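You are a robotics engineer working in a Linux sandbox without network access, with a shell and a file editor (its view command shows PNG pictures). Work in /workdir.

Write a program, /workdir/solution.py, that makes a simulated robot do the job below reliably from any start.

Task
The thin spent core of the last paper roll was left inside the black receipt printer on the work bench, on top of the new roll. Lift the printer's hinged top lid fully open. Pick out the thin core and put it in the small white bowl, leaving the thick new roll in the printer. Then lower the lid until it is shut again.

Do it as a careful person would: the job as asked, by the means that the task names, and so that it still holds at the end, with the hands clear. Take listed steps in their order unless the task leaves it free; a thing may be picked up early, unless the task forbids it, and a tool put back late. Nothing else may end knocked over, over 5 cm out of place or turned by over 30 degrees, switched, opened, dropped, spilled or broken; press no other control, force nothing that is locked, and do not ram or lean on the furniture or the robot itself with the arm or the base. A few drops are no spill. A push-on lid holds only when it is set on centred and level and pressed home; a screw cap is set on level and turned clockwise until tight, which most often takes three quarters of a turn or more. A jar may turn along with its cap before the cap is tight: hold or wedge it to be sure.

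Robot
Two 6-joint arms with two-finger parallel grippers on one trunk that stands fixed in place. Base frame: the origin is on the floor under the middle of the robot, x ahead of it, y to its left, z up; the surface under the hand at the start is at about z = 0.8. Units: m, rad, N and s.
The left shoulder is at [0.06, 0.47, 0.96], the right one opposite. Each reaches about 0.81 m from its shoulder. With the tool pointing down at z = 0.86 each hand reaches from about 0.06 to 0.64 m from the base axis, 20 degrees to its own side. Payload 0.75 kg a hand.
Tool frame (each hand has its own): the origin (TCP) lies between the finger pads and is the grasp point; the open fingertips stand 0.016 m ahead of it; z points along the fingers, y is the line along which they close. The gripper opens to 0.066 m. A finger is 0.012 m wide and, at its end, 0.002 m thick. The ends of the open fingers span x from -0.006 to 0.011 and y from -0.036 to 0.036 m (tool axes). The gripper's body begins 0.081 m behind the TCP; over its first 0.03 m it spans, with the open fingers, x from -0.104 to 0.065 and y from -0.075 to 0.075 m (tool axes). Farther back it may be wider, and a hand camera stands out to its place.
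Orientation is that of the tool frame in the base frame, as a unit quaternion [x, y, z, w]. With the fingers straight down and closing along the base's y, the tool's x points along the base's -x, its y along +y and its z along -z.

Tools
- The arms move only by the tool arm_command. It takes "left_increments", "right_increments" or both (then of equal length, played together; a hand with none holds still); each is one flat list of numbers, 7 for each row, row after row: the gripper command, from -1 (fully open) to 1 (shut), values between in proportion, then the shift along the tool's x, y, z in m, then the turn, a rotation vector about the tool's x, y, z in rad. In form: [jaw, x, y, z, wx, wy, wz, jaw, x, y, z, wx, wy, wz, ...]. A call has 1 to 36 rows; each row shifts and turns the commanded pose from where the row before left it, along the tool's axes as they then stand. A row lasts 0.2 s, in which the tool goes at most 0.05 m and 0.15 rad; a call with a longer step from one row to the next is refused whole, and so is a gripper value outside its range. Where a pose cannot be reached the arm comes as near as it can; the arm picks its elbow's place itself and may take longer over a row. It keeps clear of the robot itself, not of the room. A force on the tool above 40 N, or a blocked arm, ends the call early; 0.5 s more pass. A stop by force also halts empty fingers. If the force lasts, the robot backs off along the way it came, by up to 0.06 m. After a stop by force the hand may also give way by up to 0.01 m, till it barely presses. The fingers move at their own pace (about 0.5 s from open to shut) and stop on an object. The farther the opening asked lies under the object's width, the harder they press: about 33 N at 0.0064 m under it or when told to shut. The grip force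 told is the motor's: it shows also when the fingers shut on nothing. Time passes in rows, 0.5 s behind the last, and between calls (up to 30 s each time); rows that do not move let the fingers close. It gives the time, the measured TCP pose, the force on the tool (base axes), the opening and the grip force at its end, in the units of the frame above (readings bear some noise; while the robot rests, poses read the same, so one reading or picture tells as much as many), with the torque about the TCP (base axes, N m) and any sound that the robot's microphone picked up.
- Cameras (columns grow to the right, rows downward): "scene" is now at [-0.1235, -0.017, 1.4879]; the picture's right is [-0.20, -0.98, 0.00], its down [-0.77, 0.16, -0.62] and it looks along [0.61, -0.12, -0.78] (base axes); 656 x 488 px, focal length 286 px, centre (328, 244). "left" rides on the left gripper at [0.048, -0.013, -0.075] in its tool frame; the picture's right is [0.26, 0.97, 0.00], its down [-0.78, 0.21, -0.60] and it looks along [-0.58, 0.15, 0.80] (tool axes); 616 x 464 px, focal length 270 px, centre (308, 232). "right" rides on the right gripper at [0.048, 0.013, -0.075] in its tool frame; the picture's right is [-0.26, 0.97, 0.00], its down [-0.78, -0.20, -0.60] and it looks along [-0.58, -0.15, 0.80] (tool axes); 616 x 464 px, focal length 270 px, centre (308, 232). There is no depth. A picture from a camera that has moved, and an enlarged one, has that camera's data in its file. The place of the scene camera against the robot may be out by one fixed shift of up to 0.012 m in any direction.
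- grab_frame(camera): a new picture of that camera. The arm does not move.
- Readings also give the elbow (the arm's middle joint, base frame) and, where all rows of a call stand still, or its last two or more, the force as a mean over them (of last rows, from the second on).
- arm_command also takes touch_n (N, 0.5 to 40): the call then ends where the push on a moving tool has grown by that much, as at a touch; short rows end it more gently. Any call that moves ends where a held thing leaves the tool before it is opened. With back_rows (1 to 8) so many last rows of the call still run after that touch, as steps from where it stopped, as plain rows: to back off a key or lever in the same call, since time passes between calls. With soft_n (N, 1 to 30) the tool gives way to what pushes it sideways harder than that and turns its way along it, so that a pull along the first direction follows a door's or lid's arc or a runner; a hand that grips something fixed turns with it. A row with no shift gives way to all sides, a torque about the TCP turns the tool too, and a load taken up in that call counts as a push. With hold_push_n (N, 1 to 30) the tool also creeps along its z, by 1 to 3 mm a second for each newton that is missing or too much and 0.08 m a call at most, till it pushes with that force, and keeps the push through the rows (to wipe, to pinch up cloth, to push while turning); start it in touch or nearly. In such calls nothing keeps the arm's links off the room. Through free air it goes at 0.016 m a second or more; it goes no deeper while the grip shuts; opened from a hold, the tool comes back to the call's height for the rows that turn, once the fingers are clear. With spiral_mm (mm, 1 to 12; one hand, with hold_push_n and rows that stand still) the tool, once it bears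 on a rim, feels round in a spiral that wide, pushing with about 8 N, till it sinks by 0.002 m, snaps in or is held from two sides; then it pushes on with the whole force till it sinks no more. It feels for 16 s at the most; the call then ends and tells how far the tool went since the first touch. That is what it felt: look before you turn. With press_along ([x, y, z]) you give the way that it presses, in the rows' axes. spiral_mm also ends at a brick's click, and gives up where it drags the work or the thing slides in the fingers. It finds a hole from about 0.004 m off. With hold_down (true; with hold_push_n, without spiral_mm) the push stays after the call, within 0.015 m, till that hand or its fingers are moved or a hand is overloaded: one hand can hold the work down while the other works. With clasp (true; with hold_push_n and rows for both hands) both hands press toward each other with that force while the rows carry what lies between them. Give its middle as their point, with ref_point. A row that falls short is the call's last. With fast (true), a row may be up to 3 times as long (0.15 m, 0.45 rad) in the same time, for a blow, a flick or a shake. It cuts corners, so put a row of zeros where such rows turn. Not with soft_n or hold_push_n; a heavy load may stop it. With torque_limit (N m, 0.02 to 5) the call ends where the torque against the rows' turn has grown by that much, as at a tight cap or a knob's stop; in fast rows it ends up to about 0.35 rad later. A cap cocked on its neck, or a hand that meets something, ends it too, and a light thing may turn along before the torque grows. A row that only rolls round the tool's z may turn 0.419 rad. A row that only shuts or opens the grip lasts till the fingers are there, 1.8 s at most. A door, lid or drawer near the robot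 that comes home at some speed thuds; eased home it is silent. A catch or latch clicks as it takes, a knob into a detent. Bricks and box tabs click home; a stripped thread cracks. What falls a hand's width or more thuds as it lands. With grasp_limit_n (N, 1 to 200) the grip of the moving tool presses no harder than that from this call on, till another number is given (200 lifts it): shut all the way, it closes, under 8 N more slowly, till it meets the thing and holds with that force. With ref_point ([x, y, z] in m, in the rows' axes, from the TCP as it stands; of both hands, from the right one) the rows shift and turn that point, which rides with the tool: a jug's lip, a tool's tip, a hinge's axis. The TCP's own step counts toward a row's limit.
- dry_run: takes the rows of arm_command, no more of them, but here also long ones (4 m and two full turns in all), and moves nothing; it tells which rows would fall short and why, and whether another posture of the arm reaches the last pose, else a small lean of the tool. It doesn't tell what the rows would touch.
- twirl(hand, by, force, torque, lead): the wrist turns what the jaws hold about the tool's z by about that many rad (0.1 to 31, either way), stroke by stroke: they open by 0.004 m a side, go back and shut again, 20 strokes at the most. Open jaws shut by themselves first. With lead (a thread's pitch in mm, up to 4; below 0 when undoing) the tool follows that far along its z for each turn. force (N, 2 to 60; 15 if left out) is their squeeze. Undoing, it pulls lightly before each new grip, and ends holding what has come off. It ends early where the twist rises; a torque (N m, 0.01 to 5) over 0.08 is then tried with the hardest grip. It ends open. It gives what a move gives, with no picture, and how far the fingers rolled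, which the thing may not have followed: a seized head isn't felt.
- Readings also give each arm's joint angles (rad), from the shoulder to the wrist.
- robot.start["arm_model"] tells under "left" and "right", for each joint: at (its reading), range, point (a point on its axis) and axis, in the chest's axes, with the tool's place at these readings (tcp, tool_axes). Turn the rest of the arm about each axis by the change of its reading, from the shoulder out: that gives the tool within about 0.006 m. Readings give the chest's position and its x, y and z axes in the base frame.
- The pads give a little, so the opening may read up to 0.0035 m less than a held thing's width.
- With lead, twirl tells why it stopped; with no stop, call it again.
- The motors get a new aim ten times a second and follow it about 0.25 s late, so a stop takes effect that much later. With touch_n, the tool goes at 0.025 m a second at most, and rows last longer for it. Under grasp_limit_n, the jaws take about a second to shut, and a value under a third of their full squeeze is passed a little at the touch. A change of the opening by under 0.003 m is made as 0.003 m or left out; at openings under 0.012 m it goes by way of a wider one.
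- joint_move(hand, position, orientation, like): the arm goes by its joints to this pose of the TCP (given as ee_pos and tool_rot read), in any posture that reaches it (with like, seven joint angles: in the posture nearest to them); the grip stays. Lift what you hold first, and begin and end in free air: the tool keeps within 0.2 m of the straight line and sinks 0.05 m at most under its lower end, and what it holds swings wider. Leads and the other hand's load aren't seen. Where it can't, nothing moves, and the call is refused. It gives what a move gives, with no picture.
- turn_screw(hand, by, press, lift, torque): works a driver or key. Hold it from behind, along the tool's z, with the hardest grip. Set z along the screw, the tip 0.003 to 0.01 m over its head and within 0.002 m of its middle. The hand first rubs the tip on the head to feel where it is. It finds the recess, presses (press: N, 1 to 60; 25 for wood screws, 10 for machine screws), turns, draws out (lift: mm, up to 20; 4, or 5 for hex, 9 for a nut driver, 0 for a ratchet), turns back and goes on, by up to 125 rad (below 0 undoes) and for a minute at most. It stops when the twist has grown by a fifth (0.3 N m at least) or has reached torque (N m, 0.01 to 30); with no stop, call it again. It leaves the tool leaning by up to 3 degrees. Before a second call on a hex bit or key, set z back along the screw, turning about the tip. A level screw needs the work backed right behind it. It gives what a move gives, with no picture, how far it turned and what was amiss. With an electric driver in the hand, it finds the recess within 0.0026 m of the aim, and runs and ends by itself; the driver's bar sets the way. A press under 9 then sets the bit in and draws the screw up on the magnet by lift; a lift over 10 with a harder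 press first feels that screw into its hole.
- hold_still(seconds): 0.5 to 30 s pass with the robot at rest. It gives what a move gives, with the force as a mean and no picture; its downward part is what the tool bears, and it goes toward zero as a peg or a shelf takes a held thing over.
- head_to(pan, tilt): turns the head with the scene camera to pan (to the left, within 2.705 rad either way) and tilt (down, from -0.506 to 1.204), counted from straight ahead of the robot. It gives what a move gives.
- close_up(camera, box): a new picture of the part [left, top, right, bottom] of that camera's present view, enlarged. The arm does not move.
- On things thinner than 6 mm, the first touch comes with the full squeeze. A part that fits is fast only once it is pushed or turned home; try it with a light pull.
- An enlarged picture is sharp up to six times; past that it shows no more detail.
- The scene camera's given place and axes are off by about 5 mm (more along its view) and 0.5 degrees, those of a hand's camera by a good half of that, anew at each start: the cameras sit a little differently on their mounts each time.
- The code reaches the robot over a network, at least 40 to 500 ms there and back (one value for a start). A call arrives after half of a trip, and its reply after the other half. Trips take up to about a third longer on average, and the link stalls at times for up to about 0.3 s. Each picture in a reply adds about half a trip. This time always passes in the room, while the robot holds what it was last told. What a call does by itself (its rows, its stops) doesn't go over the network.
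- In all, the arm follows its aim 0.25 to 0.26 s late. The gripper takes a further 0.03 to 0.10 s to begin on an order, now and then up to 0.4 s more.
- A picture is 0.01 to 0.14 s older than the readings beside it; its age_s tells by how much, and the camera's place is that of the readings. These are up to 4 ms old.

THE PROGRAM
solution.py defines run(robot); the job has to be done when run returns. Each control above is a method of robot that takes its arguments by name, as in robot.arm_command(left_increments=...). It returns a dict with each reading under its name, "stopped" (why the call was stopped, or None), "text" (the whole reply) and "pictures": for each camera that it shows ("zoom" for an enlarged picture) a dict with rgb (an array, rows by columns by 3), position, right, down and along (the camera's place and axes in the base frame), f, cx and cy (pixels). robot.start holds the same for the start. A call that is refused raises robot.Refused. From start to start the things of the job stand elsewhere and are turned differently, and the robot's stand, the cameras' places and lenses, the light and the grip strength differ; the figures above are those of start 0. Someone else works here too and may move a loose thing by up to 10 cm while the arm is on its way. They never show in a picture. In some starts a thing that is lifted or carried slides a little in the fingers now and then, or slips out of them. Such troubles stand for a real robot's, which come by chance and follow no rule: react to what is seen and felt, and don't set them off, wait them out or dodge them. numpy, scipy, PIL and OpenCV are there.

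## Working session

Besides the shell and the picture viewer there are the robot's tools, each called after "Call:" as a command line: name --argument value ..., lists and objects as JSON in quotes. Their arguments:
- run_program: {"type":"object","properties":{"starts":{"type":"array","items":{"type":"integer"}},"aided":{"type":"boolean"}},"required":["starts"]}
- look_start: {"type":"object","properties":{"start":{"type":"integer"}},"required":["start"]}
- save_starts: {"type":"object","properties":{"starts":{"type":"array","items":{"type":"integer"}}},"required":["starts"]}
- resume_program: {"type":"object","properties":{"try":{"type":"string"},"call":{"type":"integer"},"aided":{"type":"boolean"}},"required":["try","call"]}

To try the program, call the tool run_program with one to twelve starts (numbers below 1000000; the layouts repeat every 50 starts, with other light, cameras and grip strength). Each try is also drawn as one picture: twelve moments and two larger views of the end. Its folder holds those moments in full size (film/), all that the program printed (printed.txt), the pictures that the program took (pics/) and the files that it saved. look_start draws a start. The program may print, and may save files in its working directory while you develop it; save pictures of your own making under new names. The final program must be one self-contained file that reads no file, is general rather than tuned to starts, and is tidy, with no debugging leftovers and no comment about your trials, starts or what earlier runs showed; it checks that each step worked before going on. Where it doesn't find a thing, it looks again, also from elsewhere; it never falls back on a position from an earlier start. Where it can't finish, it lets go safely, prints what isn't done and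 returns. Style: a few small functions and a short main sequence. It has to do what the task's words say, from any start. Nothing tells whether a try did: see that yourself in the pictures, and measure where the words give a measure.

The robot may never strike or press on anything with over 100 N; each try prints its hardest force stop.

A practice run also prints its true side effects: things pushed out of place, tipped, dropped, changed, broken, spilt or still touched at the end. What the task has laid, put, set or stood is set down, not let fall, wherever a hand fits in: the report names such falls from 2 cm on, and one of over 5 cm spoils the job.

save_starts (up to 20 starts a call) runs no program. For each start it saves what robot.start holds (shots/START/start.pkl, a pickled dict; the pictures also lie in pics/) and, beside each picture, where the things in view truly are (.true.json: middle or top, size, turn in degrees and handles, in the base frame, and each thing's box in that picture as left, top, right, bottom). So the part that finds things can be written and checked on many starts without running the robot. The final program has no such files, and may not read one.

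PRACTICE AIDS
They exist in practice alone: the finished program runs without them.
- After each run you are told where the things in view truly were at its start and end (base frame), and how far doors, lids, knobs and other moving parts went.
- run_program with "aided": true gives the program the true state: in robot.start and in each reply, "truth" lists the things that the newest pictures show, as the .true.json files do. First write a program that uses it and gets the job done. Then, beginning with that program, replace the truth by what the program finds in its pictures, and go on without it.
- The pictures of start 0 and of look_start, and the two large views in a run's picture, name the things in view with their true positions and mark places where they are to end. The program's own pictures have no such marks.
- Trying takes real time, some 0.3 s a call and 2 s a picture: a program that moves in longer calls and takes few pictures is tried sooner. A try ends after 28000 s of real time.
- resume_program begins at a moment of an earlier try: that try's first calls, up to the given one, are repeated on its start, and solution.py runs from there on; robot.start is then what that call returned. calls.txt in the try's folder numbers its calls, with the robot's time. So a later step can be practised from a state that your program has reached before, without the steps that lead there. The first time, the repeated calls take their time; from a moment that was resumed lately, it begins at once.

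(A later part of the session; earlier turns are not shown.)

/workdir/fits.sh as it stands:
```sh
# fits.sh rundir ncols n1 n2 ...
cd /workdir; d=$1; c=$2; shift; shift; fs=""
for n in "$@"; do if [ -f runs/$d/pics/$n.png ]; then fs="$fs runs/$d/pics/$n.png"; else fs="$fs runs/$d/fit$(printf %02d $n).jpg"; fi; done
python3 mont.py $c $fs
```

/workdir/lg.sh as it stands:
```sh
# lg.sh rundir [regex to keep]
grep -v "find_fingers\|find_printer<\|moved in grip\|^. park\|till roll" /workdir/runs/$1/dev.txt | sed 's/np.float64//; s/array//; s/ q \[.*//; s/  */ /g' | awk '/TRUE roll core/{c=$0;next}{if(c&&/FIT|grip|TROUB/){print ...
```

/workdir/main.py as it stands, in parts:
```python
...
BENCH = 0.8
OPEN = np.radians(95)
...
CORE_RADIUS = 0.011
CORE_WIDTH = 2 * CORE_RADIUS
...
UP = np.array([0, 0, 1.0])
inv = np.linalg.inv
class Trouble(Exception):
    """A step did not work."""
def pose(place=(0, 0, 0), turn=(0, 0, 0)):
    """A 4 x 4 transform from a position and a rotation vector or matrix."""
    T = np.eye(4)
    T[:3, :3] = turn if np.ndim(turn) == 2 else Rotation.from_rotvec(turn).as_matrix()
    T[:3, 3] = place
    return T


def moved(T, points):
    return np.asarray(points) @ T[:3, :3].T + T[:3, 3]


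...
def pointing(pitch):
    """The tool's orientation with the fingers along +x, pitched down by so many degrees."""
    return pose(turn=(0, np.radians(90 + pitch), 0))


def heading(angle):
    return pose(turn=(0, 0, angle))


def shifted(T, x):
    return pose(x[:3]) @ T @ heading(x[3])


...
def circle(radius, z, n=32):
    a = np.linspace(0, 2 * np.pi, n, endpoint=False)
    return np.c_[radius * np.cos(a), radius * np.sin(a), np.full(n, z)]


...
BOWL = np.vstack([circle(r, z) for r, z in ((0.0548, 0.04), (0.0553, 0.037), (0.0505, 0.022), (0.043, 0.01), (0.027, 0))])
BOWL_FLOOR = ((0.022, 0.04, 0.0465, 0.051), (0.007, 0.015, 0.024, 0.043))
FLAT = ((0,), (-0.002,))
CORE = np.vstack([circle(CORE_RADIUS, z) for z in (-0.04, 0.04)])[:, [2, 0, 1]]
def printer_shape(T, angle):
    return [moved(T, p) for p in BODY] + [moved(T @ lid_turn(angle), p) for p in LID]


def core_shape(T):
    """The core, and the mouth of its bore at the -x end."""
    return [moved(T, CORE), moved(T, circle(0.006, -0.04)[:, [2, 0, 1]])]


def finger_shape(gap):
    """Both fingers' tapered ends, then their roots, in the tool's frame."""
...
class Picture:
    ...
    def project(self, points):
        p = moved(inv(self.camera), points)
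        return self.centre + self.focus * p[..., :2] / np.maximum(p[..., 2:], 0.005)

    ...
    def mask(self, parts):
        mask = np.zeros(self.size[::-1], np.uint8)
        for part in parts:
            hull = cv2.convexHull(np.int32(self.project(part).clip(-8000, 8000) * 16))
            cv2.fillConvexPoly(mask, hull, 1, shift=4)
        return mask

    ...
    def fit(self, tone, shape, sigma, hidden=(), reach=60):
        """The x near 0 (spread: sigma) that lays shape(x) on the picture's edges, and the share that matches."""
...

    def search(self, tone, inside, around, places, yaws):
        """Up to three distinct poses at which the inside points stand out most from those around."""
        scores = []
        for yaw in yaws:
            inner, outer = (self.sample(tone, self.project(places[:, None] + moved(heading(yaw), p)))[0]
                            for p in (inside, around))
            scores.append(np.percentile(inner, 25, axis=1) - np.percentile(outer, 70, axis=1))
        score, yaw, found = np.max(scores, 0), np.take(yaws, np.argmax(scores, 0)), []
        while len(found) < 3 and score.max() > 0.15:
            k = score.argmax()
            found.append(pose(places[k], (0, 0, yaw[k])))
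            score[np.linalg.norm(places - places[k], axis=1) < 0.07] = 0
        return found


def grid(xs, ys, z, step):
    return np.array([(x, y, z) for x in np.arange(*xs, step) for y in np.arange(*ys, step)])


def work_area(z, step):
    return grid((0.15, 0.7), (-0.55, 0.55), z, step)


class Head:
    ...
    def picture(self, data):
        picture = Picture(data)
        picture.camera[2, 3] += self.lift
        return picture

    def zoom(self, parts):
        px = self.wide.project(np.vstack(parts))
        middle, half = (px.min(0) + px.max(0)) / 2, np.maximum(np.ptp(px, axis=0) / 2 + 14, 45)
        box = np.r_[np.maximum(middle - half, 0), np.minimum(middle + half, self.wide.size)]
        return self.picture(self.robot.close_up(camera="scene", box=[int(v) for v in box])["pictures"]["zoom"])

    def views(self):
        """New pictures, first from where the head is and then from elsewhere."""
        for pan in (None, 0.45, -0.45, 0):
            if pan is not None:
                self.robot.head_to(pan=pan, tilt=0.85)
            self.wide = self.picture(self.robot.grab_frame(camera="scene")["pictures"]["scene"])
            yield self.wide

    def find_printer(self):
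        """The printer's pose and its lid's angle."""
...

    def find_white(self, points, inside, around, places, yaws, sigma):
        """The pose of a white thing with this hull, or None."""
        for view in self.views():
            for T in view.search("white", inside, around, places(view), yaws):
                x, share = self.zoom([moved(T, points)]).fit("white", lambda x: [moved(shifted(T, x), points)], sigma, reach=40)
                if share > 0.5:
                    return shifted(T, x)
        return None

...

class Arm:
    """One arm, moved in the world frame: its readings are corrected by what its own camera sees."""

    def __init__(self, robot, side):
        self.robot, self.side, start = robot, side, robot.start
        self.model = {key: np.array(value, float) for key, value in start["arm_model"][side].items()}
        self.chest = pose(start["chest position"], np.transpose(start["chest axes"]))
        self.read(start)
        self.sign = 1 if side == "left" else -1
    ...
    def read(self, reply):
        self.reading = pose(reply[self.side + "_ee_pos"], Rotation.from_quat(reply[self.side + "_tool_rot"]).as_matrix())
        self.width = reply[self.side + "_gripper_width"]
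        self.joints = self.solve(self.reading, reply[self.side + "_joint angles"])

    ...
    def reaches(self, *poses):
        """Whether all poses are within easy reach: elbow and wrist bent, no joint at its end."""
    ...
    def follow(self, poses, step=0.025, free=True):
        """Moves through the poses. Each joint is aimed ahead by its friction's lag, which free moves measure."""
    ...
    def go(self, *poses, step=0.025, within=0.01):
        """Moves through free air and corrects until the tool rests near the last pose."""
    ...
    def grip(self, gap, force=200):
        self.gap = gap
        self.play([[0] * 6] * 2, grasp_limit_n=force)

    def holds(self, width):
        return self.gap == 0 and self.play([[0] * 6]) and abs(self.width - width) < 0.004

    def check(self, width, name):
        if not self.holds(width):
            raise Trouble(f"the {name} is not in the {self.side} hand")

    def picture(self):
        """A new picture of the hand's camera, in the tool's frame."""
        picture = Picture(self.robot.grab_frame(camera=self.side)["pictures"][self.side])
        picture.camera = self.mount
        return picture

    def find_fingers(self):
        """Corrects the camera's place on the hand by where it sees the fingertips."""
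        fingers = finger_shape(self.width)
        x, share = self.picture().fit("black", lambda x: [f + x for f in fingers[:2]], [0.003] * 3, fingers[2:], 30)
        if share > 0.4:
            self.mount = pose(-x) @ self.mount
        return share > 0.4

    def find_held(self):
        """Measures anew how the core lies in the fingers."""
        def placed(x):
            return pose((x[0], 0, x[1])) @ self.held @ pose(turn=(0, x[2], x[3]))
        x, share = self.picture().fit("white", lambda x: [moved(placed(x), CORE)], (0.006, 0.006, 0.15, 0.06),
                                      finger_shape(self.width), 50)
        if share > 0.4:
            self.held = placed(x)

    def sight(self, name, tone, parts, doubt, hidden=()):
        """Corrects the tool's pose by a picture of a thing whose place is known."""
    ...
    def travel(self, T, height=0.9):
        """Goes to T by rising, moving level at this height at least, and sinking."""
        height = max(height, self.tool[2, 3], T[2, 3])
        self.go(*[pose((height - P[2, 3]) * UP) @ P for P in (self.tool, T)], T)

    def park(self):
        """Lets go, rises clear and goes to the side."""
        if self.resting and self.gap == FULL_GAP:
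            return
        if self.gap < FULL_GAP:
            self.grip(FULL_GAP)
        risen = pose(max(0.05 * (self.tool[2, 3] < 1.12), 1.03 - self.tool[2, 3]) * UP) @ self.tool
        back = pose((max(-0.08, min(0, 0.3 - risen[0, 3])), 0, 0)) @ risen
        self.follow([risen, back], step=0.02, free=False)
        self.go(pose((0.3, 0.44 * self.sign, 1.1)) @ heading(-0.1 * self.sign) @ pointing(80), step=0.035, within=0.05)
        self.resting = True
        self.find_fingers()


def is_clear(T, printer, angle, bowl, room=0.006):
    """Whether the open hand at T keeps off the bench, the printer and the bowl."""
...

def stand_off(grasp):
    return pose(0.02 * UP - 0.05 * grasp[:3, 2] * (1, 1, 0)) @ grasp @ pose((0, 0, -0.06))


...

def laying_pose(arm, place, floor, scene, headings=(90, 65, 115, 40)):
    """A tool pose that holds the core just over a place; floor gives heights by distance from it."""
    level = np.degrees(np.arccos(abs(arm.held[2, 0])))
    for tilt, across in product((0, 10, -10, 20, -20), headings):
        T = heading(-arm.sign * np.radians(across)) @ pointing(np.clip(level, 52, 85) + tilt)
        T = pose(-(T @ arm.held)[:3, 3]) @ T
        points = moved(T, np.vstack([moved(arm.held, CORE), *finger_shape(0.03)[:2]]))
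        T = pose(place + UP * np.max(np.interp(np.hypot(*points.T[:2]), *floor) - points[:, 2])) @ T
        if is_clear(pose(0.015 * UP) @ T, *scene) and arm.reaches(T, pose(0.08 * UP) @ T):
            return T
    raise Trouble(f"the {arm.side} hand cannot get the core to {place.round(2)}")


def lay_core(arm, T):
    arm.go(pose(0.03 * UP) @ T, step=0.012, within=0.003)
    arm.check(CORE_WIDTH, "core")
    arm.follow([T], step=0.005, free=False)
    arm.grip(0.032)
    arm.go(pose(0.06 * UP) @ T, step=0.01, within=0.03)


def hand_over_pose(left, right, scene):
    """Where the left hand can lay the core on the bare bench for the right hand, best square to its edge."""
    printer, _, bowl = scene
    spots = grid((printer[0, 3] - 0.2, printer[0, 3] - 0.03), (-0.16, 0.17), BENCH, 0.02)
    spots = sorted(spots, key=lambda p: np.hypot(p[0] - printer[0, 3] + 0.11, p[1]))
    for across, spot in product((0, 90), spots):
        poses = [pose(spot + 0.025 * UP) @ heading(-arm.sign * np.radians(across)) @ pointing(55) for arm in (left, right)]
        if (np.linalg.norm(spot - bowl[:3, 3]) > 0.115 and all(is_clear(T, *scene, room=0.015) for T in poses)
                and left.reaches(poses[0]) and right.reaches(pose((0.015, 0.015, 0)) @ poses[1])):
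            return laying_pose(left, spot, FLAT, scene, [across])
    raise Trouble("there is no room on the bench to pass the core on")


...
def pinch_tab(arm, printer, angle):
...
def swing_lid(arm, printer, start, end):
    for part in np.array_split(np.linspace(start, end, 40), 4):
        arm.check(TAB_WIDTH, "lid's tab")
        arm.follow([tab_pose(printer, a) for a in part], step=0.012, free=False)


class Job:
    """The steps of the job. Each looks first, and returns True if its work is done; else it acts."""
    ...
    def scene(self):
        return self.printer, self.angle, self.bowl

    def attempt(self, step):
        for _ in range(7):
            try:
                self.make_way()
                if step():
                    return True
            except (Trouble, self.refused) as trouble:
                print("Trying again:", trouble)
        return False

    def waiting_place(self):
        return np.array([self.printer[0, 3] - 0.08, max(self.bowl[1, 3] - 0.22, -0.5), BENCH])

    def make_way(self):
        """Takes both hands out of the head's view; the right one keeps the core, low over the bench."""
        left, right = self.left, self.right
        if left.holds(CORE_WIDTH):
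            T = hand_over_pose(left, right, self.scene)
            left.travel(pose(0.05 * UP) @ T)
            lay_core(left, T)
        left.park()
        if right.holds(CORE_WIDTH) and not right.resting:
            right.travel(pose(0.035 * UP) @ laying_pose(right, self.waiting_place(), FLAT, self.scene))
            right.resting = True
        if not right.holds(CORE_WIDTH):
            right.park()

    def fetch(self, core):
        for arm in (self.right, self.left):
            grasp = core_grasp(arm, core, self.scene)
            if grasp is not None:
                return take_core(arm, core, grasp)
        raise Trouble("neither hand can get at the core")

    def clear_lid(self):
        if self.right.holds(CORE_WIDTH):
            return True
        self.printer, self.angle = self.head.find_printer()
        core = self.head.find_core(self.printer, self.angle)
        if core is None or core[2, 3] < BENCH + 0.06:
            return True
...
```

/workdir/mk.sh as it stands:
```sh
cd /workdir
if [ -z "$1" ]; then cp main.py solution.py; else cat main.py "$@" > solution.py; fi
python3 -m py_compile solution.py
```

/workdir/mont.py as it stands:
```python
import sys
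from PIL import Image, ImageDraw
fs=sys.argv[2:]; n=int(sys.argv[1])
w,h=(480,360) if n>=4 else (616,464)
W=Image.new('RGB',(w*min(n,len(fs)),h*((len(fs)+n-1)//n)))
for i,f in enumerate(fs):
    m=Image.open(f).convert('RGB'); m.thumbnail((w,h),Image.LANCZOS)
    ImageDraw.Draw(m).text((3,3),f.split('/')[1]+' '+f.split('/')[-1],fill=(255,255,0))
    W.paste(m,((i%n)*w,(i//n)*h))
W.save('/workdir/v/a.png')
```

```bash
cd /workdir && python3 - <<'EOF'
s=open('main.py').read()
def rep(a,b):
    global s
    assert s.count(a)==1,a
    s=s.replace(a,b)
def between_(a,b,new):
    global s
    i=s.index(a); j=s.index(b,i) if b else len(s)
    s=s[:i]+new+s[j:]
rep('''while len(found) < 3 and score.max() > 0.15:''','''while len(found) < 3 and score.max() > 0.2:''')
rep('''    def search(self, tone, inside, around, places, yaws):
        """Up to three distinct poses at which the inside points stand out most from those around."""
        scores = []
''','''    def search(self, tone, inside, around, places, yaws, hidden=()):
        """Up to three distinct poses at which the inside points stand out most from those around."""
        px = self.project(places)
        u, v = np.int32(px.clip(0, self.size - 1)).T
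        seen, scores = (px > 4).all(1) & (px < self.size - 5).all(1) & (self.mask(hidden)[v, u] == 0), []
''')
rep('''np.max(scores, 0), np.take''','''np.max(scores, 0) * seen, np.take''')
between_('''    def find_white(self''','''class Arm:''','''    def find_white(self, points, sigma, guesses):
        """The pose of a white thing with this hull, or None; guesses(view) lists where it may be."""
        for view in self.views():
            for T in guesses(view):
                x, share = self.zoom([moved(T, points)]).fit("white", lambda x: [moved(shifted(T, x), points)], sigma)
                if share > 0.55:
                    return shifted(T, x)
        return None

    def find_bowl(self):
        inside, around = np.vstack([circle(0.042, 0.04, 12), circle(0.02, 0.04, 6)]), circle(0.072, 0.035, 16)
        bowl = self.find_white(BOWL, (0.01, 0.01, 0.001, 0.001),
                               lambda view: view.search("white", inside, around, work_area(BENCH, 0.008), [0]))
        if bowl is None:
            raise Trouble("the bowl is not in sight")
        return bowl

    def find_core(self, printer, angle, bowl):
        """The core's pose on the printer or on the bench, or None."""
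        top = moved(printer, grid((-0.095, 0.1 if angle < 0.2 else -0.045), (-0.07, 0.075), 0.137, 0.005))
        bench = grid(printer[0, 3] + (-0.25, 0.2), (-0.55, 0.55), BENCH + CORE_RADIUS, 0.006)
        hidden = printer_shape(printer, angle) + [moved(bowl, BOWL)]
        return self.find_white(CORE, (0.01, 0.01, 0.003, 0.2),
                               lambda view: view.search_bar(top, 0.032, 0.022) + view.search_bar(bench, 0.032, 0.022, hidden))

    def sees_core_in(self, bowl):
        places = moved(bowl, grid((-0.016, 0.017), (-0.016, 0.017), 0.027, 0.004))
        return bool(self.zoom([moved(bowl, BOWL)]).search_bar(places, 0.024, 0.016))


''')
rep('''        return found


def grid(''','''        return found

    def search_bar(self, places, length, beside, hidden=()):
        """Poses of white bars: bright for this length either way, darker that far beside."""
        axis = np.linspace(-length, length, 7)[:, None] * (1, 0, 0)
        around = np.vstack([axis + (0, beside, 0), axis - (0, beside, 0)])
        return self.search("white", axis, around, places, np.radians(range(0, 180, 12)), hidden)


def grid(''')
rep('''            return pose((x[0], 0, x[1])) @ self.held @ pose(turn=(0, x[2], x[3]))
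        x, share = self.picture().fit("white", lambda x: [moved(placed(x), CORE)], (0.006, 0.006, 0.15, 0.06),
                                      finger_shape(self.width), 50)
        if share > 0.4:
''','''            return pose(x[:3]) @ self.held @ pose(turn=(0, *x[3:]))
        self.check(CORE_WIDTH, "core")
        x, share = self.picture().fit("grey", lambda x: core_shape(placed(x)), (0.006, 0.0015, 0.006, 0.15, 0.06),
                                      finger_shape(self.width), 100)
        if share > 0.45:
''')
rep('''        self.resting = True
        self.find_fingers()''','''        self.resting, self.shift, self.twist = True, np.zeros(3), np.eye(4)
        self.find_fingers()''')
between_('''def stand_off(''','''def laying_pose(''','''def approach(grasp):
    """The way to a grasp: high over the stand-off, then the stand-off."""
    stand_off = pose(0.02 * UP - 0.05 * grasp[:3, 2] * (1, 1, 0)) @ grasp @ pose((0, 0, -0.06))
    return [pose(max(0, 0.97 - stand_off[2, 3]) * UP) @ stand_off, stand_off]


def core_grasp(arm, core, scene):
    """The core's pose with its -x end toward the hand and a tool pose that takes it across its axis, or None."""
    leans = (0, 20, -20, 35, -35) if core[2, 3] < BENCH + 0.06 else (0,)
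    for lean, pitch, skew, core in product(leans, (55, 70, 85, 45), (0, 8, -8), (core, core @ heading(np.pi))):
        spot = core @ pose((-0.008, 0, 0.002), np.radians([lean + skew / 2, 0, 0.8 * skew]))
        T = spot @ pointing(pitch) @ pose((-0.004, 0, -0.005))
        way = [T, pose(0.04 * UP) @ T, *approach(T)]
        if all(is_clear(P, *scene) for P in way) and arm.reaches(*way):
            return core, T
    return None


def take_core(arm, core, grasp):
    arm.gap = 0.05
    arm.go(*approach(grasp))
    arm.sight("core", "grey", core_shape(core), 0.012)
    for back, doubt in ((0.035, 0.005), (0.005, 0.003)):
        arm.go(pose(0.012 * UP) @ grasp @ pose((0, 0, -back)), step=0.01, within=0.003)
        arm.sight("core", "grey", core_shape(core), doubt)
    arm.gap = 0.042
    arm.follow([grasp], step=0.004, free=False)
    arm.grip(0, 12)
    arm.held = inv(arm.tool) @ core
    arm.check(CORE_WIDTH, "core")
    arm.go(pose(0.045 * UP) @ grasp, step=0.008, within=0.015)
    arm.find_held()


''')
rep("(0.007, 0.015, 0.024, 0.043))","(0.011, 0.019, 0.028, 0.047))")
between_('''    def attempt(self''',None,'''    def attempt(self, step):
        for _ in range(7):
            try:
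                self.make_way()
                if step():
                    return True
            except (Trouble, self.refused) as trouble:
                print("Trying again:", trouble)
        return False

    def waiting_pose(self):
        place = np.array([self.printer[0, 3] - 0.08, max(self.bowl[1, 3] - 0.22, -0.5), BENCH])
        return laying_pose(self.right, place, FLAT, self.scene)

    def make_way(self):
        """Takes both hands out of the head's view; the right one keeps the core, low over the bench."""
        left, right = self.left, self.right
        if left.holds(CORE_WIDTH):
            T = hand_over_pose(left, right, self.scene)
            left.travel(pose(0.05 * UP) @ T)
            lay_core(left, T)
        left.park()
        if right.holds(CORE_WIDTH) and not right.resting:
            right.travel(pose(0.035 * UP) @ self.waiting_pose())
            right.resting = True
        if not right.holds(CORE_WIDTH):
            right.park()

    def let_go(self):
        """Lays down a core that is still held and takes the hands clear."""
        if self.right.holds(CORE_WIDTH):
            lay_core(self.right, self.waiting_pose())
        self.right.park()
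        return True

    def fetch(self, core):
        for arm in (self.right, self.left):
            plan = core_grasp(arm, core, self.scene)
            if plan:
                return take_core(arm, *plan)
        raise Trouble("neither hand can get at the core")

    def move_lid(self, goal, beyond):
        if abs(self.angle - goal) < np.radians(3):
            return True
        pinch_tab(self.left, self.printer, self.angle)
        swing_lid(self.left, self.printer, self.angle, goal + beyond)

    def open_lid(self):
        """A core that lies on the lid would fall off it, so it is taken up first."""
        self.printer, self.angle = self.head.find_printer()
        if self.angle < 0.2 and not self.right.holds(CORE_WIDTH):
            self.bowl = self.head.find_bowl()
            core = self.head.find_core(*self.scene)
            if core is not None and core[2, 3] > BENCH + 0.06:
                return self.fetch(core)
        return self.move_lid(OPEN, 0.05)

    def core_to_bowl(self):
        arm, self.bowl = self.right, self.head.find_bowl()
        if arm.holds(CORE_WIDTH):
            return lay_in_bowl(arm, self.scene)
        if self.head.sees_core_in(self.bowl):
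            return True
        self.printer, self.angle = self.head.find_printer()
        core = self.head.find_core(*self.scene)
        if core is None:
            raise Trouble("the core is not in sight")
        self.fetch(core)

    def shut_lid(self):
        self.printer, self.angle = self.head.find_printer()
        return self.move_lid(0, -0.015)


def run(robot):
    job = Job(robot)
    steps = {"open the lid": job.open_lid, "put the core in the bowl": job.core_to_bowl,
             "shut the lid": job.shut_lid, "take the hands clear": job.let_go}
    undone = [name for name, step in steps.items() if not job.attempt(step)]
    print("Not done: " + ", ".join(undone) if undone else "Done: the core is in the bowl and the lid is shut.")
''')
rep('''def hand_over_pose(''','''def lay_in_bowl(arm, scene):
    bowl = scene[2]
    T = laying_pose(arm, bowl[:3, 3], BOWL_FLOOR, scene)
    for height, back, doubt in ((0.06, 0.07, 0.01), (0.035, 0, 0.005)):
        arm.travel(pose(height * UP - back * T[:3, 2] * (1, 1, 0)) @ T)
        arm.find_held()
        arm.sight("bowl", "white", [moved(bowl, BOWL)], doubt, [moved(arm.held, CORE)])
        T = laying_pose(arm, bowl[:3, 3], BOWL_FLOOR, scene)
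    lay_core(arm, T)


def hand_over_pose(''')
open('main.py','w').write(s)
EOF
bash mk.sh dev.py; python3 -c "import solution"; rm -f dev.txt
```

```text
(no output)
```

Call:
run_program --starts '[1,3,4,5,6,7]' --aided true

```text
start 1: the program ran to its end; ended at 180 s after 140 calls; force stops 0; side effects: none; picture: runs/012_start1/film.png
truly, at the start (base frame, m): receipt printer paper lid middle [0.474, 0.2, 0.912], turned to -0.0 degrees (shut 0.0, open 95.0); spent roll core middle [0.4, 0.2, 0.94], turned -90.0 degrees; small bowl middle [0.293, -0.06, 0.821], turned -88.0 degrees; receipt printer middle [0.45, 0.2, 0.861], turned -90.0 degrees; leather strap middle [0.515, -0.5, 0.802], turned -92.0 degrees; ribbon bracelet middle [0.525, 0.44, 0.811], turned -90.0 degrees; receipt printer cord middle [0.59, 0.176, 0.836]; leather strap middle [0.57, -0.48, 0.802], turned -90.0 degrees
truly, at the end (base frame, m): receipt printer paper lid middle [0.466, 0.199, 0.912], turned to -0.0 degrees (shut 0.0, open 95.0); spent roll core middle [0.293, -0.057, 0.828], turned 92.0 degrees; small bowl middle [0.293, -0.059, 0.821], turned -88.0 degrees; ribbon bracelet middle [0.525, 0.44, 0.811], turned -90.0 degrees; receipt printer middle [0.443, 0.2, 0.861], turned -91.0 degrees; leather strap middle [0.515, -0.5, 0.802], turned -92.0 degrees; leather strap middle [0.57, -0.48, 0.802], turned -90.0 degrees; sponge middle [0.55, 0.6, 0.816]; corded bracelet middle [0.55, -0.29, 0.808], turned -90.0 degrees; box lid middle [0.642, 0.41, 0.832], turned -86.0 degrees
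truly, parts that move: receipt printer paper lid turns from 0 (shut) to 95 (open) degrees: -0 at the start, -0 to 95 on the way, -0 at the end; brown fob key ring turns from -120 (shut) to 120 (open) degrees: -0.1 at the start, -0.1 to -0.1 on the way, -0.1 at the end; teal fob key ring turns from -120 (shut) to 120 (open) degrees: -0.1 at the start, -0.1 to -0.1 on the way, -0.1 at the end; teal fob rivet slides from 0 (shut) to 3 (open) mm: 0 at the start, 0 to 0 on the way, 0 at the end; burnishing wheel turns from 0 (shut) to 360 (open) degrees: -0 at the start, -0 to -0 on the way, -0 at the end; press ram slides from 0 (shut) to 30 (open) mm: 0 at the start, 0 to 0 on the way, 0 at the end
Done: the core is in the bowl and the lid is shut.

start 3: the program ran to its end; ended at 238 s after 143 calls; force stops 0; side effects: none; picture: runs/012_start3/film.png
truly, at the start (base frame, m): receipt printer paper lid middle [0.524, 0.15, 0.912], turned to -0.0 degrees (shut 0.0, open 95.0); spent roll core middle [0.45, 0.15, 0.94], turned -90.0 degrees; small bowl middle [0.479, -0.206, 0.821], turned -154.0 degrees; receipt printer middle [0.5, 0.15, 0.861], turned -90.0 degrees
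truly, at the end (base frame, m): receipt printer paper lid middle [0.516, 0.159, 0.912], turned to -0.0 degrees (shut 0.0, open 95.0); spent roll core middle [0.477, -0.203, 0.828], turned 92.0 degrees; small bowl middle [0.479, -0.205, 0.821], turned -155.0 degrees; receipt printer middle [0.492, 0.159, 0.861], turned -90.0 degrees; ribbon bracelet middle [0.575, 0.39, 0.811], turned -90.0 degrees; leather strap middle [0.565, -0.55, 0.802], turned -92.0 degrees; corded bracelet middle [0.6, -0.34, 0.808], turned -90.0 degrees
truly, parts that move: receipt printer paper lid turns from 0 (shut) to 95 (open) degrees: -0 at the start, -0 to 95 on the way, -0 at the end; tag drawer slides from 0 (shut) to 320 (open) mm: 0 at the start, 0 to 0 on the way, 0 at the end; brown fob key ring turns from -120 (shut) to 120 (open) degrees: -0.1 at the start, -0.1 to -0.1 on the way, -0.1 at the end; teal fob key ring turns from -120 (shut) to 120 (open) degrees: -0.1 at the start, -0.1 to -0.1 on the way, -0.1 at the end; strap drawer slides from 0 (shut) to 320 (open) mm: 0 at the start, 0 to 0 on the way, 0 at the end; brown fob rivet slides from 0 (shut) to 3 (open) mm: 0 at the start, 0 to 0 on the way, 0 at the end; teal fob rivet slides from 0 (shut) to 3 (open) mm: 0 at the start, 0 to 0 on the way, 0 at the end; tool drawer slides from 0 (shut) to 320 (open) mm: 0 at the start, 0 to 0 on the way, 0 at the end
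Done: the core is in the bowl and the lid is shut.

start 4: the program ran to its end; ended at 197 s after 138 calls; force stops 0; side effects: none; picture: runs/012_start4/film.png
truly, at the start (base frame, m): receipt printer paper lid middle [0.474, 0.15, 0.912], turned to -0.0 degrees (shut 0.0, open 95.0); spent roll core middle [0.4, 0.15, 0.94], turned -90.0 degrees; small bowl middle [0.399, -0.021, 0.821], turned 82.0 degrees; receipt printer middle [0.45, 0.15, 0.861], turned -90.0 degrees; leather strap middle [0.515, -0.55, 0.802], turned -92.0 degrees; receipt printer cord middle [0.59, 0.126, 0.836]; corded bracelet middle [0.55, -0.34, 0.808], turned -90.0 degrees
truly, at the end (base frame, m): receipt printer paper lid middle [0.466, 0.154, 0.912], turned to -0.0 degrees (shut 0.0, open 95.0); spent roll core middle [0.401, -0.019, 0.828], turned 92.0 degrees; small bowl middle [0.399, -0.021, 0.821], turned 82.0 degrees; ribbon bracelet middle [0.525, 0.39, 0.811], turned -90.0 degrees; receipt printer middle [0.442, 0.153, 0.861], turned -89.0 degrees; leather strap middle [0.515, -0.55, 0.802], turned -92.0 degrees; sponge middle [0.55, 0.55, 0.816]; corded bracelet middle [0.55, -0.34, 0.808], turned -90.0 degrees; leather strap middle [0.57, -0.53, 0.802], turned -90.0 degrees; box lid middle [0.642, 0.36, 0.832], turned -86.0 degrees
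truly, parts that move: receipt printer paper lid turns from 0 (shut) to 95 (open) degrees: -0 at the start, -0 to 95 on the way, -0 at the end; brown fob key ring turns from -120 (shut) to 120 (open) degrees: -0.1 at the start, -0.1 to -0.1 on the way, -0.1 at the end; teal fob key ring turns from -120 (shut) to 120 (open) degrees: -0.1 at the start, -0.1 to -0.1 on the way, -0.1 at the end; brown fob rivet slides from 0 (shut) to 3 (open) mm: 0 at the start, 0 to 0 on the way, 0 at the end; teal fob rivet slides from 0 (shut) to 3 (open) mm: 0 at the start, 0 to 0 on the way, 0 at the end
Done: the core is in the bowl and the lid is shut.

start 5: the program ran to its end; ended at 163 s after 195 calls; force stops 0; side effects: none; picture: runs/012_start5/film.png
truly, at the start (base frame, m): receipt printer paper lid middle [0.474, 0.2, 0.912], turned to -0.0 degrees (shut 0.0, open 95.0); spent roll core middle [0.4, 0.2, 0.94], turned -90.0 degrees; small bowl middle [0.296, -0.091, 0.821], turned 4.0 degrees; receipt printer middle [0.45, 0.2, 0.861], turned -90.0 degrees; leather strap middle [0.515, -0.5, 0.802], turned -92.0 degrees; ribbon bracelet middle [0.525, 0.44, 0.811], turned -90.0 degrees; receipt printer cord middle [0.59, 0.176, 0.836]; leather strap middle [0.57, -0.48, 0.802], turned -90.0 degrees
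truly, at the end (base frame, m): receipt printer paper lid middle [0.47, 0.201, 0.912], turned to -0.0 degrees (shut 0.0, open 95.0); small bowl middle [0.296, -0.091, 0.821], turned 4.0 degrees; ribbon bracelet middle [0.525, 0.44, 0.811], turned -90.0 degrees; receipt printer middle [0.447, 0.201, 0.861], turned -90.0 degrees; leather strap middle [0.515, -0.5, 0.802], turned -92.0 degrees; sponge middle [0.55, 0.6, 0.816]; leather strap middle [0.57, -0.48, 0.802], turned -90.0 degrees; corded bracelet middle [0.55, -0.29, 0.808], turned -90.0 degrees; box lid middle [0.642, 0.41, 0.832], turned -86.0 degrees; gift box middle [0.642, 0.41, 0.816], turned -86.0 degrees
truly, parts that move: receipt printer paper lid turns from 0 (shut) to 95 (open) degrees: -0 at the start, -0 to 95 on the way, -0 at the end; brown fob key ring turns from -120 (shut) to 120 (open) degrees: -0.1 at the start, -0.1 to -0.1 on the way, -0.1 at the end; brown fob rivet slides from 0 (shut) to 3 (open) mm: 0 at the start, 0 to 0 on the way, 0 at the end; teal fob key ring turns from -120 (shut) to 120 (open) degrees: -0.1 at the start, -0.1 to -0.1 on the way, -0.1 at the end; teal fob rivet slides from 0 (shut) to 3 (open) mm: 0 at the start, 0 to 0 on the way, 0 at the end
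Trying again: the bowl is not in sight
Trying again: the bowl is not in sight
Trying again: the bowl is not in sight
Trying again: the bowl is not in sight
Trying again: the bowl is not in sight
Trying again: the bowl is not in sight
Trying again: the bowl is not in sight
Not done: put the core in the bowl

start 6: the program ran to its end; ended at 211 s after 114 calls; force stops 0; side effects: none; picture: runs/012_start6/film.png
truly, at the start (base frame, m): receipt printer paper lid middle [0.474, 0.15, 0.912], turned to -0.0 degrees (shut 0.0, open 95.0); spent roll core middle [0.4, 0.15, 0.94], turned -90.0 degrees; small bowl middle [0.256, -0.139, 0.821], turned 2.0 degrees; receipt printer middle [0.45, 0.15, 0.861], turned -90.0 degrees; leather strap middle [0.515, -0.55, 0.802], turned -92.0 degrees
truly, at the end (base frame, m): receipt printer paper lid middle [0.473, 0.15, 0.912], turned to -0.0 degrees (shut 0.0, open 95.0); spent roll core middle [0.257, -0.138, 0.828], turned -90.0 degrees; small bowl middle [0.256, -0.139, 0.821], turned 2.0 degrees; ribbon bracelet middle [0.525, 0.39, 0.811], turned -90.0 degrees; sponge middle [0.55, 0.55, 0.816]; leather strap middle [0.515, -0.55, 0.802], turned -92.0 degrees; corded bracelet middle [0.55, -0.34, 0.808], turned -90.0 degrees; leather strap middle [0.57, -0.53, 0.802], turned -90.0 degrees; receipt printer middle [0.449, 0.15, 0.861], turned -90.0 degrees; box lid middle [0.642, 0.36, 0.832], turned -86.0 degrees; press lever middle [0.749, -0.364, 1.098], turned to -0.0 degrees (shut 0.0, open 63.0); gift box middle [0.642, 0.36, 0.816], turned -86.0 degrees
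truly, parts that move: receipt printer paper lid turns from 0 (shut) to 95 (open) degrees: -0 at the start, -0 to 95 on the way, -0 at the end; tool drawer slides from 0 (shut) to 320 (open) mm: 0 at the start, 0 to 0 on the way, 0 at the end; burnishing wheel turns from 0 (shut) to 360 (open) degrees: -0 at the start, -0 to -0 on the way, -0 at the end; burnisher switch turns from 0 (shut) to 60 (open) degrees: 0 at the start, 0 to 0 on the way, 0 at the end; press ram slides from 0 (shut) to 30 (open) mm: 0 at the start, 0 to 0 on the way, 0 at the end; brown fob rivet slides from 0 (shut) to 3 (open) mm: 0 at the start, 0 to 0 on the way, 0 at the end; brown fob key ring turns from -120 (shut) to 120 (open) degrees: -0.1 at the start, -0.1 to -0.1 on the way, -0.1 at the end; teal fob rivet slides from 0 (shut) to 3 (open) mm: 0 at the start, 0 to 0 on the way, 0 at the end
Done: the core is in the bowl and the lid is shut.

start 7: the program ran to its end; ended at 243 s after 147 calls; force stops 0; side effects: none; picture: runs/012_start7/film.png
truly, at the start (base frame, m): receipt printer paper lid middle [0.474, 0.15, 0.912], turned to -0.0 degrees (shut 0.0, open 95.0); spent roll core middle [0.4, 0.15, 0.94], turned -90.0 degrees; small bowl middle [0.392, -0.156, 0.821], turned -177.0 degrees; receipt printer middle [0.45, 0.15, 0.861], turned -90.0 degrees; leather strap middle [0.515, -0.55, 0.802], turned -92.0 degrees; corded bracelet middle [0.55, -0.34, 0.808], turned -90.0 degrees; leather strap middle [0.57, -0.53, 0.802], turned -90.0 degrees
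truly, at the end (base frame, m): receipt printer paper lid middle [0.467, 0.151, 0.912], turned to -0.0 degrees (shut 0.0, open 95.0); spent roll core middle [0.394, -0.154, 0.828], turned 89.0 degrees; small bowl middle [0.392, -0.156, 0.821], turned -178.0 degrees; ribbon bracelet middle [0.525, 0.39, 0.811], turned -90.0 degrees; sponge middle [0.55, 0.55, 0.816]; leather strap middle [0.515, -0.55, 0.802], turned -92.0 degrees; corded bracelet middle [0.55, -0.34, 0.808], turned -90.0 degrees; receipt printer middle [0.443, 0.151, 0.861], turned -90.0 degrees; leather strap middle [0.57, -0.53, 0.802], turned -90.0 degrees; box lid middle [0.642, 0.36, 0.832], turned -86.0 degrees
truly, parts that move: receipt printer paper lid turns from 0 (shut) to 95 (open) degrees: -0 at the start, -0 to 95 on the way, -0 at the end; brown fob key ring turns from -120 (shut) to 120 (open) degrees: -0.1 at the start, -0.1 to -0.1 on the way, -0.1 at the end; teal fob key ring turns from -120 (shut) to 120 (open) degrees: -0.1 at the start, -0.1 to -0.1 on the way, -0.1 at the end; teal fob rivet slides from 0 (shut) to 3 (open) mm: 0 at the start, 0 to 0 on the way, 0 at the end; tool drawer slides from 0 (shut) to 320 (open) mm: 0 at the start, 0 to 0 on the way, 0 at the end; burnisher switch turns from 0 (shut) to 60 (open) degrees: 0 at the start, 0 to 0 on the way, 0 at the end; burnishing wheel turns from 0 (shut) to 360 (open) degrees: -0 at the start, -0 to -0 on the way, -0 at the end; brown fob rivet slides from 0 (shut) to 3 (open) mm: 0 at the start, 0 to 0 on the way, 0 at the end
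Done: the core is in the bowl and the lid is shut.
```

```bash
cd /workdir && bash lg.sh 012_start5 | head -70
```

```text
 TRUE paper lid -0.0
 TRUE small bowl ([0.296, -0.091, 0.821], 4.0, 0)
 TRUE pt printer ([0.45, 0.2, 0.861], -90.0, 0)
 find_printer (([0.4486, 0.1936, 0.8 ]), (0.2)) 0.0
 TRUE roll core ([0.4, 0.2, 0.94], -90.0, 0)
 FIT 6 find_white<find_bowl white share 0.70 x [-1.6 10.6 1.2 -0. ]
 find_bowl (([ 0.2924, -0.0994, 0.8012]), (-0.0)) 
 FIT 7 find_white<find_core white share 0.54 x [ -3.7 -18.2 0.8 99.3]
 FIT 8 find_white<find_core white share 0.40 x [ 5.2 10.8 1.2 113. ]
 FIT 9 find_white<find_core white share 0.54 x [ 0.4 -3.8 -0.1 88.2]
 FIT 10 find_white<find_core white share 0.56 x [-2.6 -4.6 -0.5 81.5]
 find_core (([ 0.532 , -0.5306, 0.8105]), (88.7)) 
l pinch_tab t14 to [0.276 0.193 0.997] err [ 2.1 -0.2 1.9] rot [-0.1 -0.2 0.3] w 0.0659 F [ 0. 12. -2.]
 FIT 11 sight<pinch_tab black share 0.61 x [ -4.2 -10.1 2.5 11.6 -10.8 47.6]
l pinch_tab t16 to [0.351 0.193 0.967] err [-2.1 2. -1.8] rot [ 0.1 -0.2 0.1] w 0.0659 F [-7. 9. 1.]
 FIT 12 sight<pinch_tab black share 0.45 x [-0.6 -1. -1.6 -7.6 -9.7 8. ]
l pinch_tab t19 to [0.386 0.193 0.949] err [ 0.3 -2. 0.9] rot [-0.1 0.2 -0.2] w 0.0659 F [-8. 7. 2.]
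l pinch_tab t20 to [0.386 0.193 0.949] err [ 0.7 -1. 0.1] rot [0. 0.1 0. ] w 0.0659 F [ 1. -1. 5.]
l pinch_tab t22 to [0.386 0.193 0.934] err [ 1.9 -1. 5.6] rot [ 0.1 -0.9 -0.3] w 0.0659 F [ 1. -4. 10.]
 TRUE roll core ([0.416, 0.2, 0.94], -90.0, 0)
 grip [(0.0496, 19.5), (0.0659, 0.0)]
 TRUE paper lid 19.7
l swing_lid t27 to [0.407 0.193 0.993] err [-1.2 -0.7 -2.8] rot [0.1 0.3 0.1] w 0.0496 F [-6. 2. -6.]
 TEXT heard: thud
 TRUE paper lid 19.9
 TRUE paper lid 46.0
l swing_lid t31 to [0.453 0.194 1.039] err [-0.5 -0.7 0.9] rot [-0.4 -0.1 0.3] w 0.0499 F [-12. 9. -2.]
 TRUE paper lid 46.1
 TRUE paper lid 70.9
l swing_lid t34 to [0.514 0.194 1.062] err [-1.1 -0.6 2.3] rot [-0.4 -0.3 0.3] w 0.0499 F [-10. 8. 0.]
 TRUE paper lid 71.0
 TRUE paper lid 95.0
l swing_lid t38 to [0.58 0.194 1.057] err [-0.6 -1.1 3.8] rot [-0.1 -0.5 0.1] w 0.0499 F [-19. 10. -2.]
 TRUE roll core ([0.593, 0.219, 0.816], -106.0, 90)
 grip [(0.0659, 0.1), (0.0659, 0.1)]
 TRUE paper lid 93.0
 find_printer (([0.4515, 0.1947, 0.8 ]), (0.0)) 93.6
 FIT 17 find_white<find_bowl white share 0.51 x [0.9 9.4 1.6 0. ]
 FIT 18 find_white<find_bowl white share 0.16 x [-8.3 -4.1 -0.1 -0. ]
 FIT 19 find_white<find_bowl white share 0.16 x [-5.9 15.1 0.1 -0. ]
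 FIT 20 find_white<find_bowl white share 0.49 x [ 1.8 8.8 1.4 -0. ]
 FIT 21 find_white<find_bowl white share 0.15 x [ -8.5 -11.9 -0.1 0. ]
 FIT 22 find_white<find_bowl white share 0.15 x [-6.3 15.1 0. -0. ]
 FIT 23 find_white<find_bowl white share 0.49 x [-12.7 4.5 1.1 -0. ]
 FIT 24 find_white<find_bowl white share 0.16 x [-7.9 2.4 -0.1 0. ]
 FIT 25 find_white<find_bowl white share 0.12 x [-20.8 -5. -0.3 -0. ]
 FIT 26 find_white<find_bowl white share 0.49 x [-6. 2.2 1.4 0. ]
 FIT 27 find_white<find_bowl white share 0.14 x [-14.8 0.9 -0.2 -0. ]
 FIT 28 find_white<find_bowl white share 0.12 x [-5.4 5.9 -0. 0. ]
TROUBLE the bowl is not in sight
 FIT 29 find_white<find_bowl white share 0.49 x [-6. 2.2 1.4 0. ]
 FIT 30 find_white<find_bowl white share 0.12 x [ 8. -7. 0.1 -0. ]
 FIT 31 find_white<find_bowl white share 0.13 x [-5.6 7.2 -0. 0. ]
 FIT 32 find_white<find_bowl white share 0.49 x [ 1.9 8.7 1.3 -0. ]
 FIT 33 find_white<find_bowl white share 0.14 x [-8.4 1.7 -0.1 0. ]
 FIT 34 find_white<find_bowl white share 0.15 x [-6.1 15.1 0. -0. ]
 FIT 35 find_white<find_bowl white share 0.50 x [-12.7 4.6 0.9 -0. ]
 FIT 36 find_white<find_bowl white share 0.16 x [-7.9 2.5 -0.1 0. ]
 FIT 37 find_white<find_bowl white share 0.12 x [-20.7 -5. -0.3 -0. ]
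 FIT 38 find_white<find_bowl white share 0.47 x [-6.2 2.3 1.5 0. ]
 FIT 39 find_white<find_bowl white share 0.12 x [ 7. -7. 0.1 0. ]
 FIT 40 find_white<find_bowl white share 0.13 x [-5.7 7.1 -0. 0. ]
TROUBLE the bowl is not in sight
 FIT 41 find_white<find_bowl white share 0.47 x [-6.1 2.3 1.5 0. ]
 FIT 42 find_white<find_bowl white share 0.12 x [ 7.2 -7. 0. 0. ]
 FIT 43 find_white<find_bowl white share 0.15 x [-6.1 20.2 0.1 0. ]
 FIT 44 find_white<find_bowl white share 0.50 x [ 1.8 8.8 1.4 -0. ]
 FIT 45 find_white<find_bowl white share 0.14 x [ -8.5 -12. -0.1 0. ]
 FIT 46 find_white<find_bowl white share 0.15 x [-6. 15.1 0. -0. ]
 FIT 47 find_white<find_bowl white share 0.50 x [-12.8 4.5 1. -0. ]
```

View /workdir/runs/012_start5/film.png

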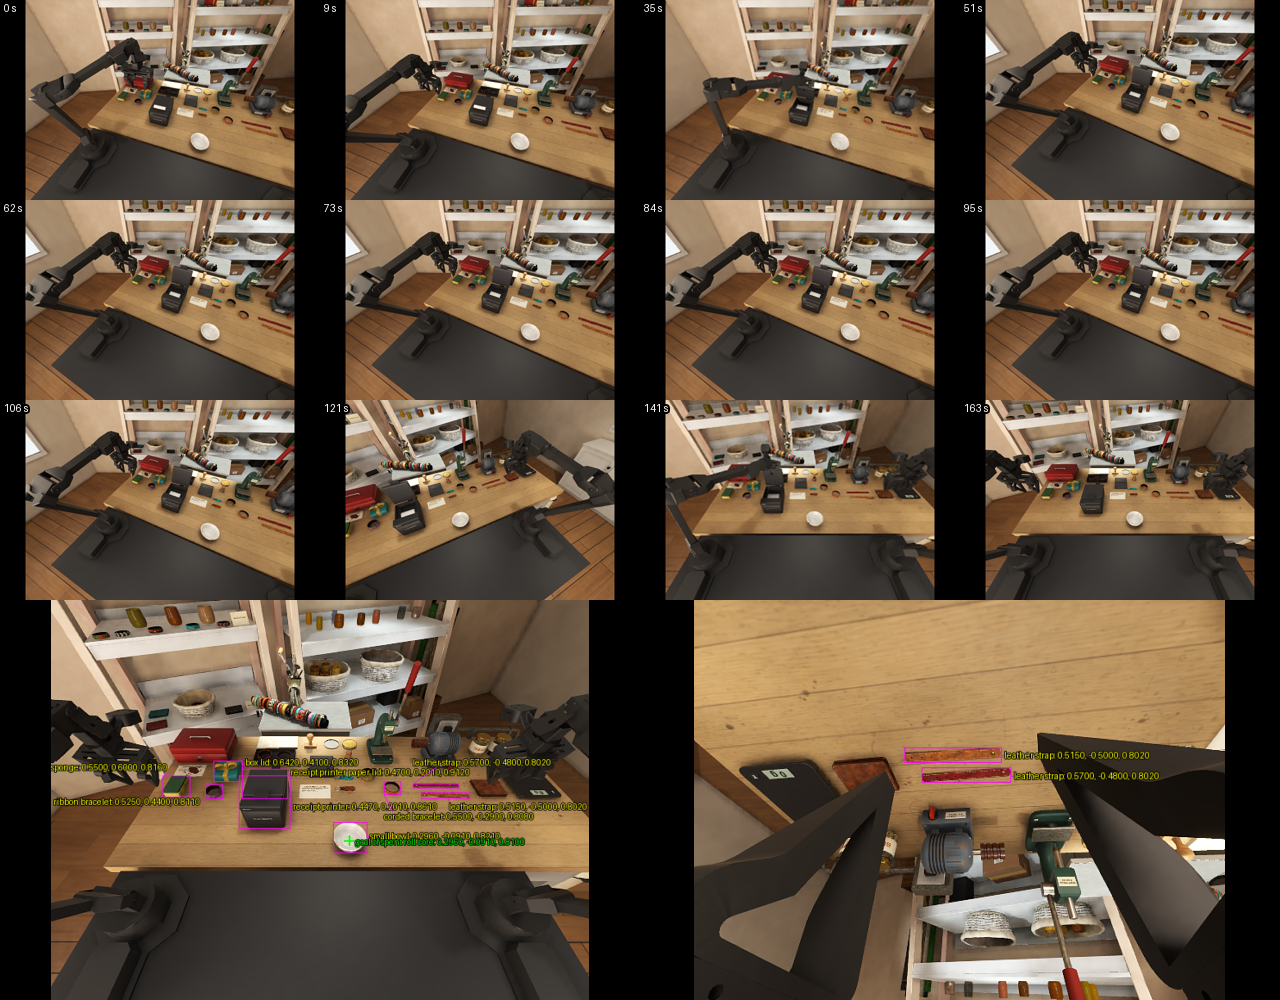

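```bash
cd /workdir && bash fits.sh 012_start5 3 6 7 8 9 10 17; grep -h "find_white" runs/012_start[13467]/dev.txt | awk '{print $3,$6}' | tr '\n' ';'
```

```text
find_white<find_bowl 0.73;find_white<find_core 0.75;find_white<find_bowl 0.72;find_white<find_core 0.38;find_white<find_core 0.90;find_white<find_bowl 0.61;find_white<find_core 0.40;find_white<find_core 0.78;find_white<find_bowl 0.60;find_white<find_bowl 0.16;find_white<find_bowl 0.57;find_white<find_bowl 0.83;find_white<find_core 0.77;find_white<find_bowl 0.84;find_white<find_core 0.83;find_white<find_bowl 0.81;find_white<find_core 0.45;find_white<find_core 0.78;find_white<find_bowl 0.81;find_white<find_bowl 0.82;find_white<find_bowl 0.75;find_white<find_core 0.74;find_white<find_bowl 0.75;find_white<find_core 0.87;find_white<find_bowl 0.61;find_white<find_core 0.42;find_white<find_core 0.75;find_white<find_bowl 0.61;find_white<find_bowl 0.61;find_white<find_bowl 0.69;find_white<find_core 0.79;find_white<find_bowl 0.58;find_white<find_bowl 0.17;find_white<find_bowl 0.58;find_white<find_bowl 0.70;find_white<find_core 0.62;find_white<find_bowl 0.70;find_white<find_core 0.79;find_white<find_bowl 0.50;find_white<find_bowl 0.16;find_white<find_bowl 0.14;find_white<find_bowl 0.44;find_white<find_bowl 0.13;find_white<find_bowl 0.15;find_white<find_bowl 0.61;find_white<find_core 0.42;find_white<find_core 0.64;find_white<find_bowl 0.62;find_white<find_bowl 0.61;
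```

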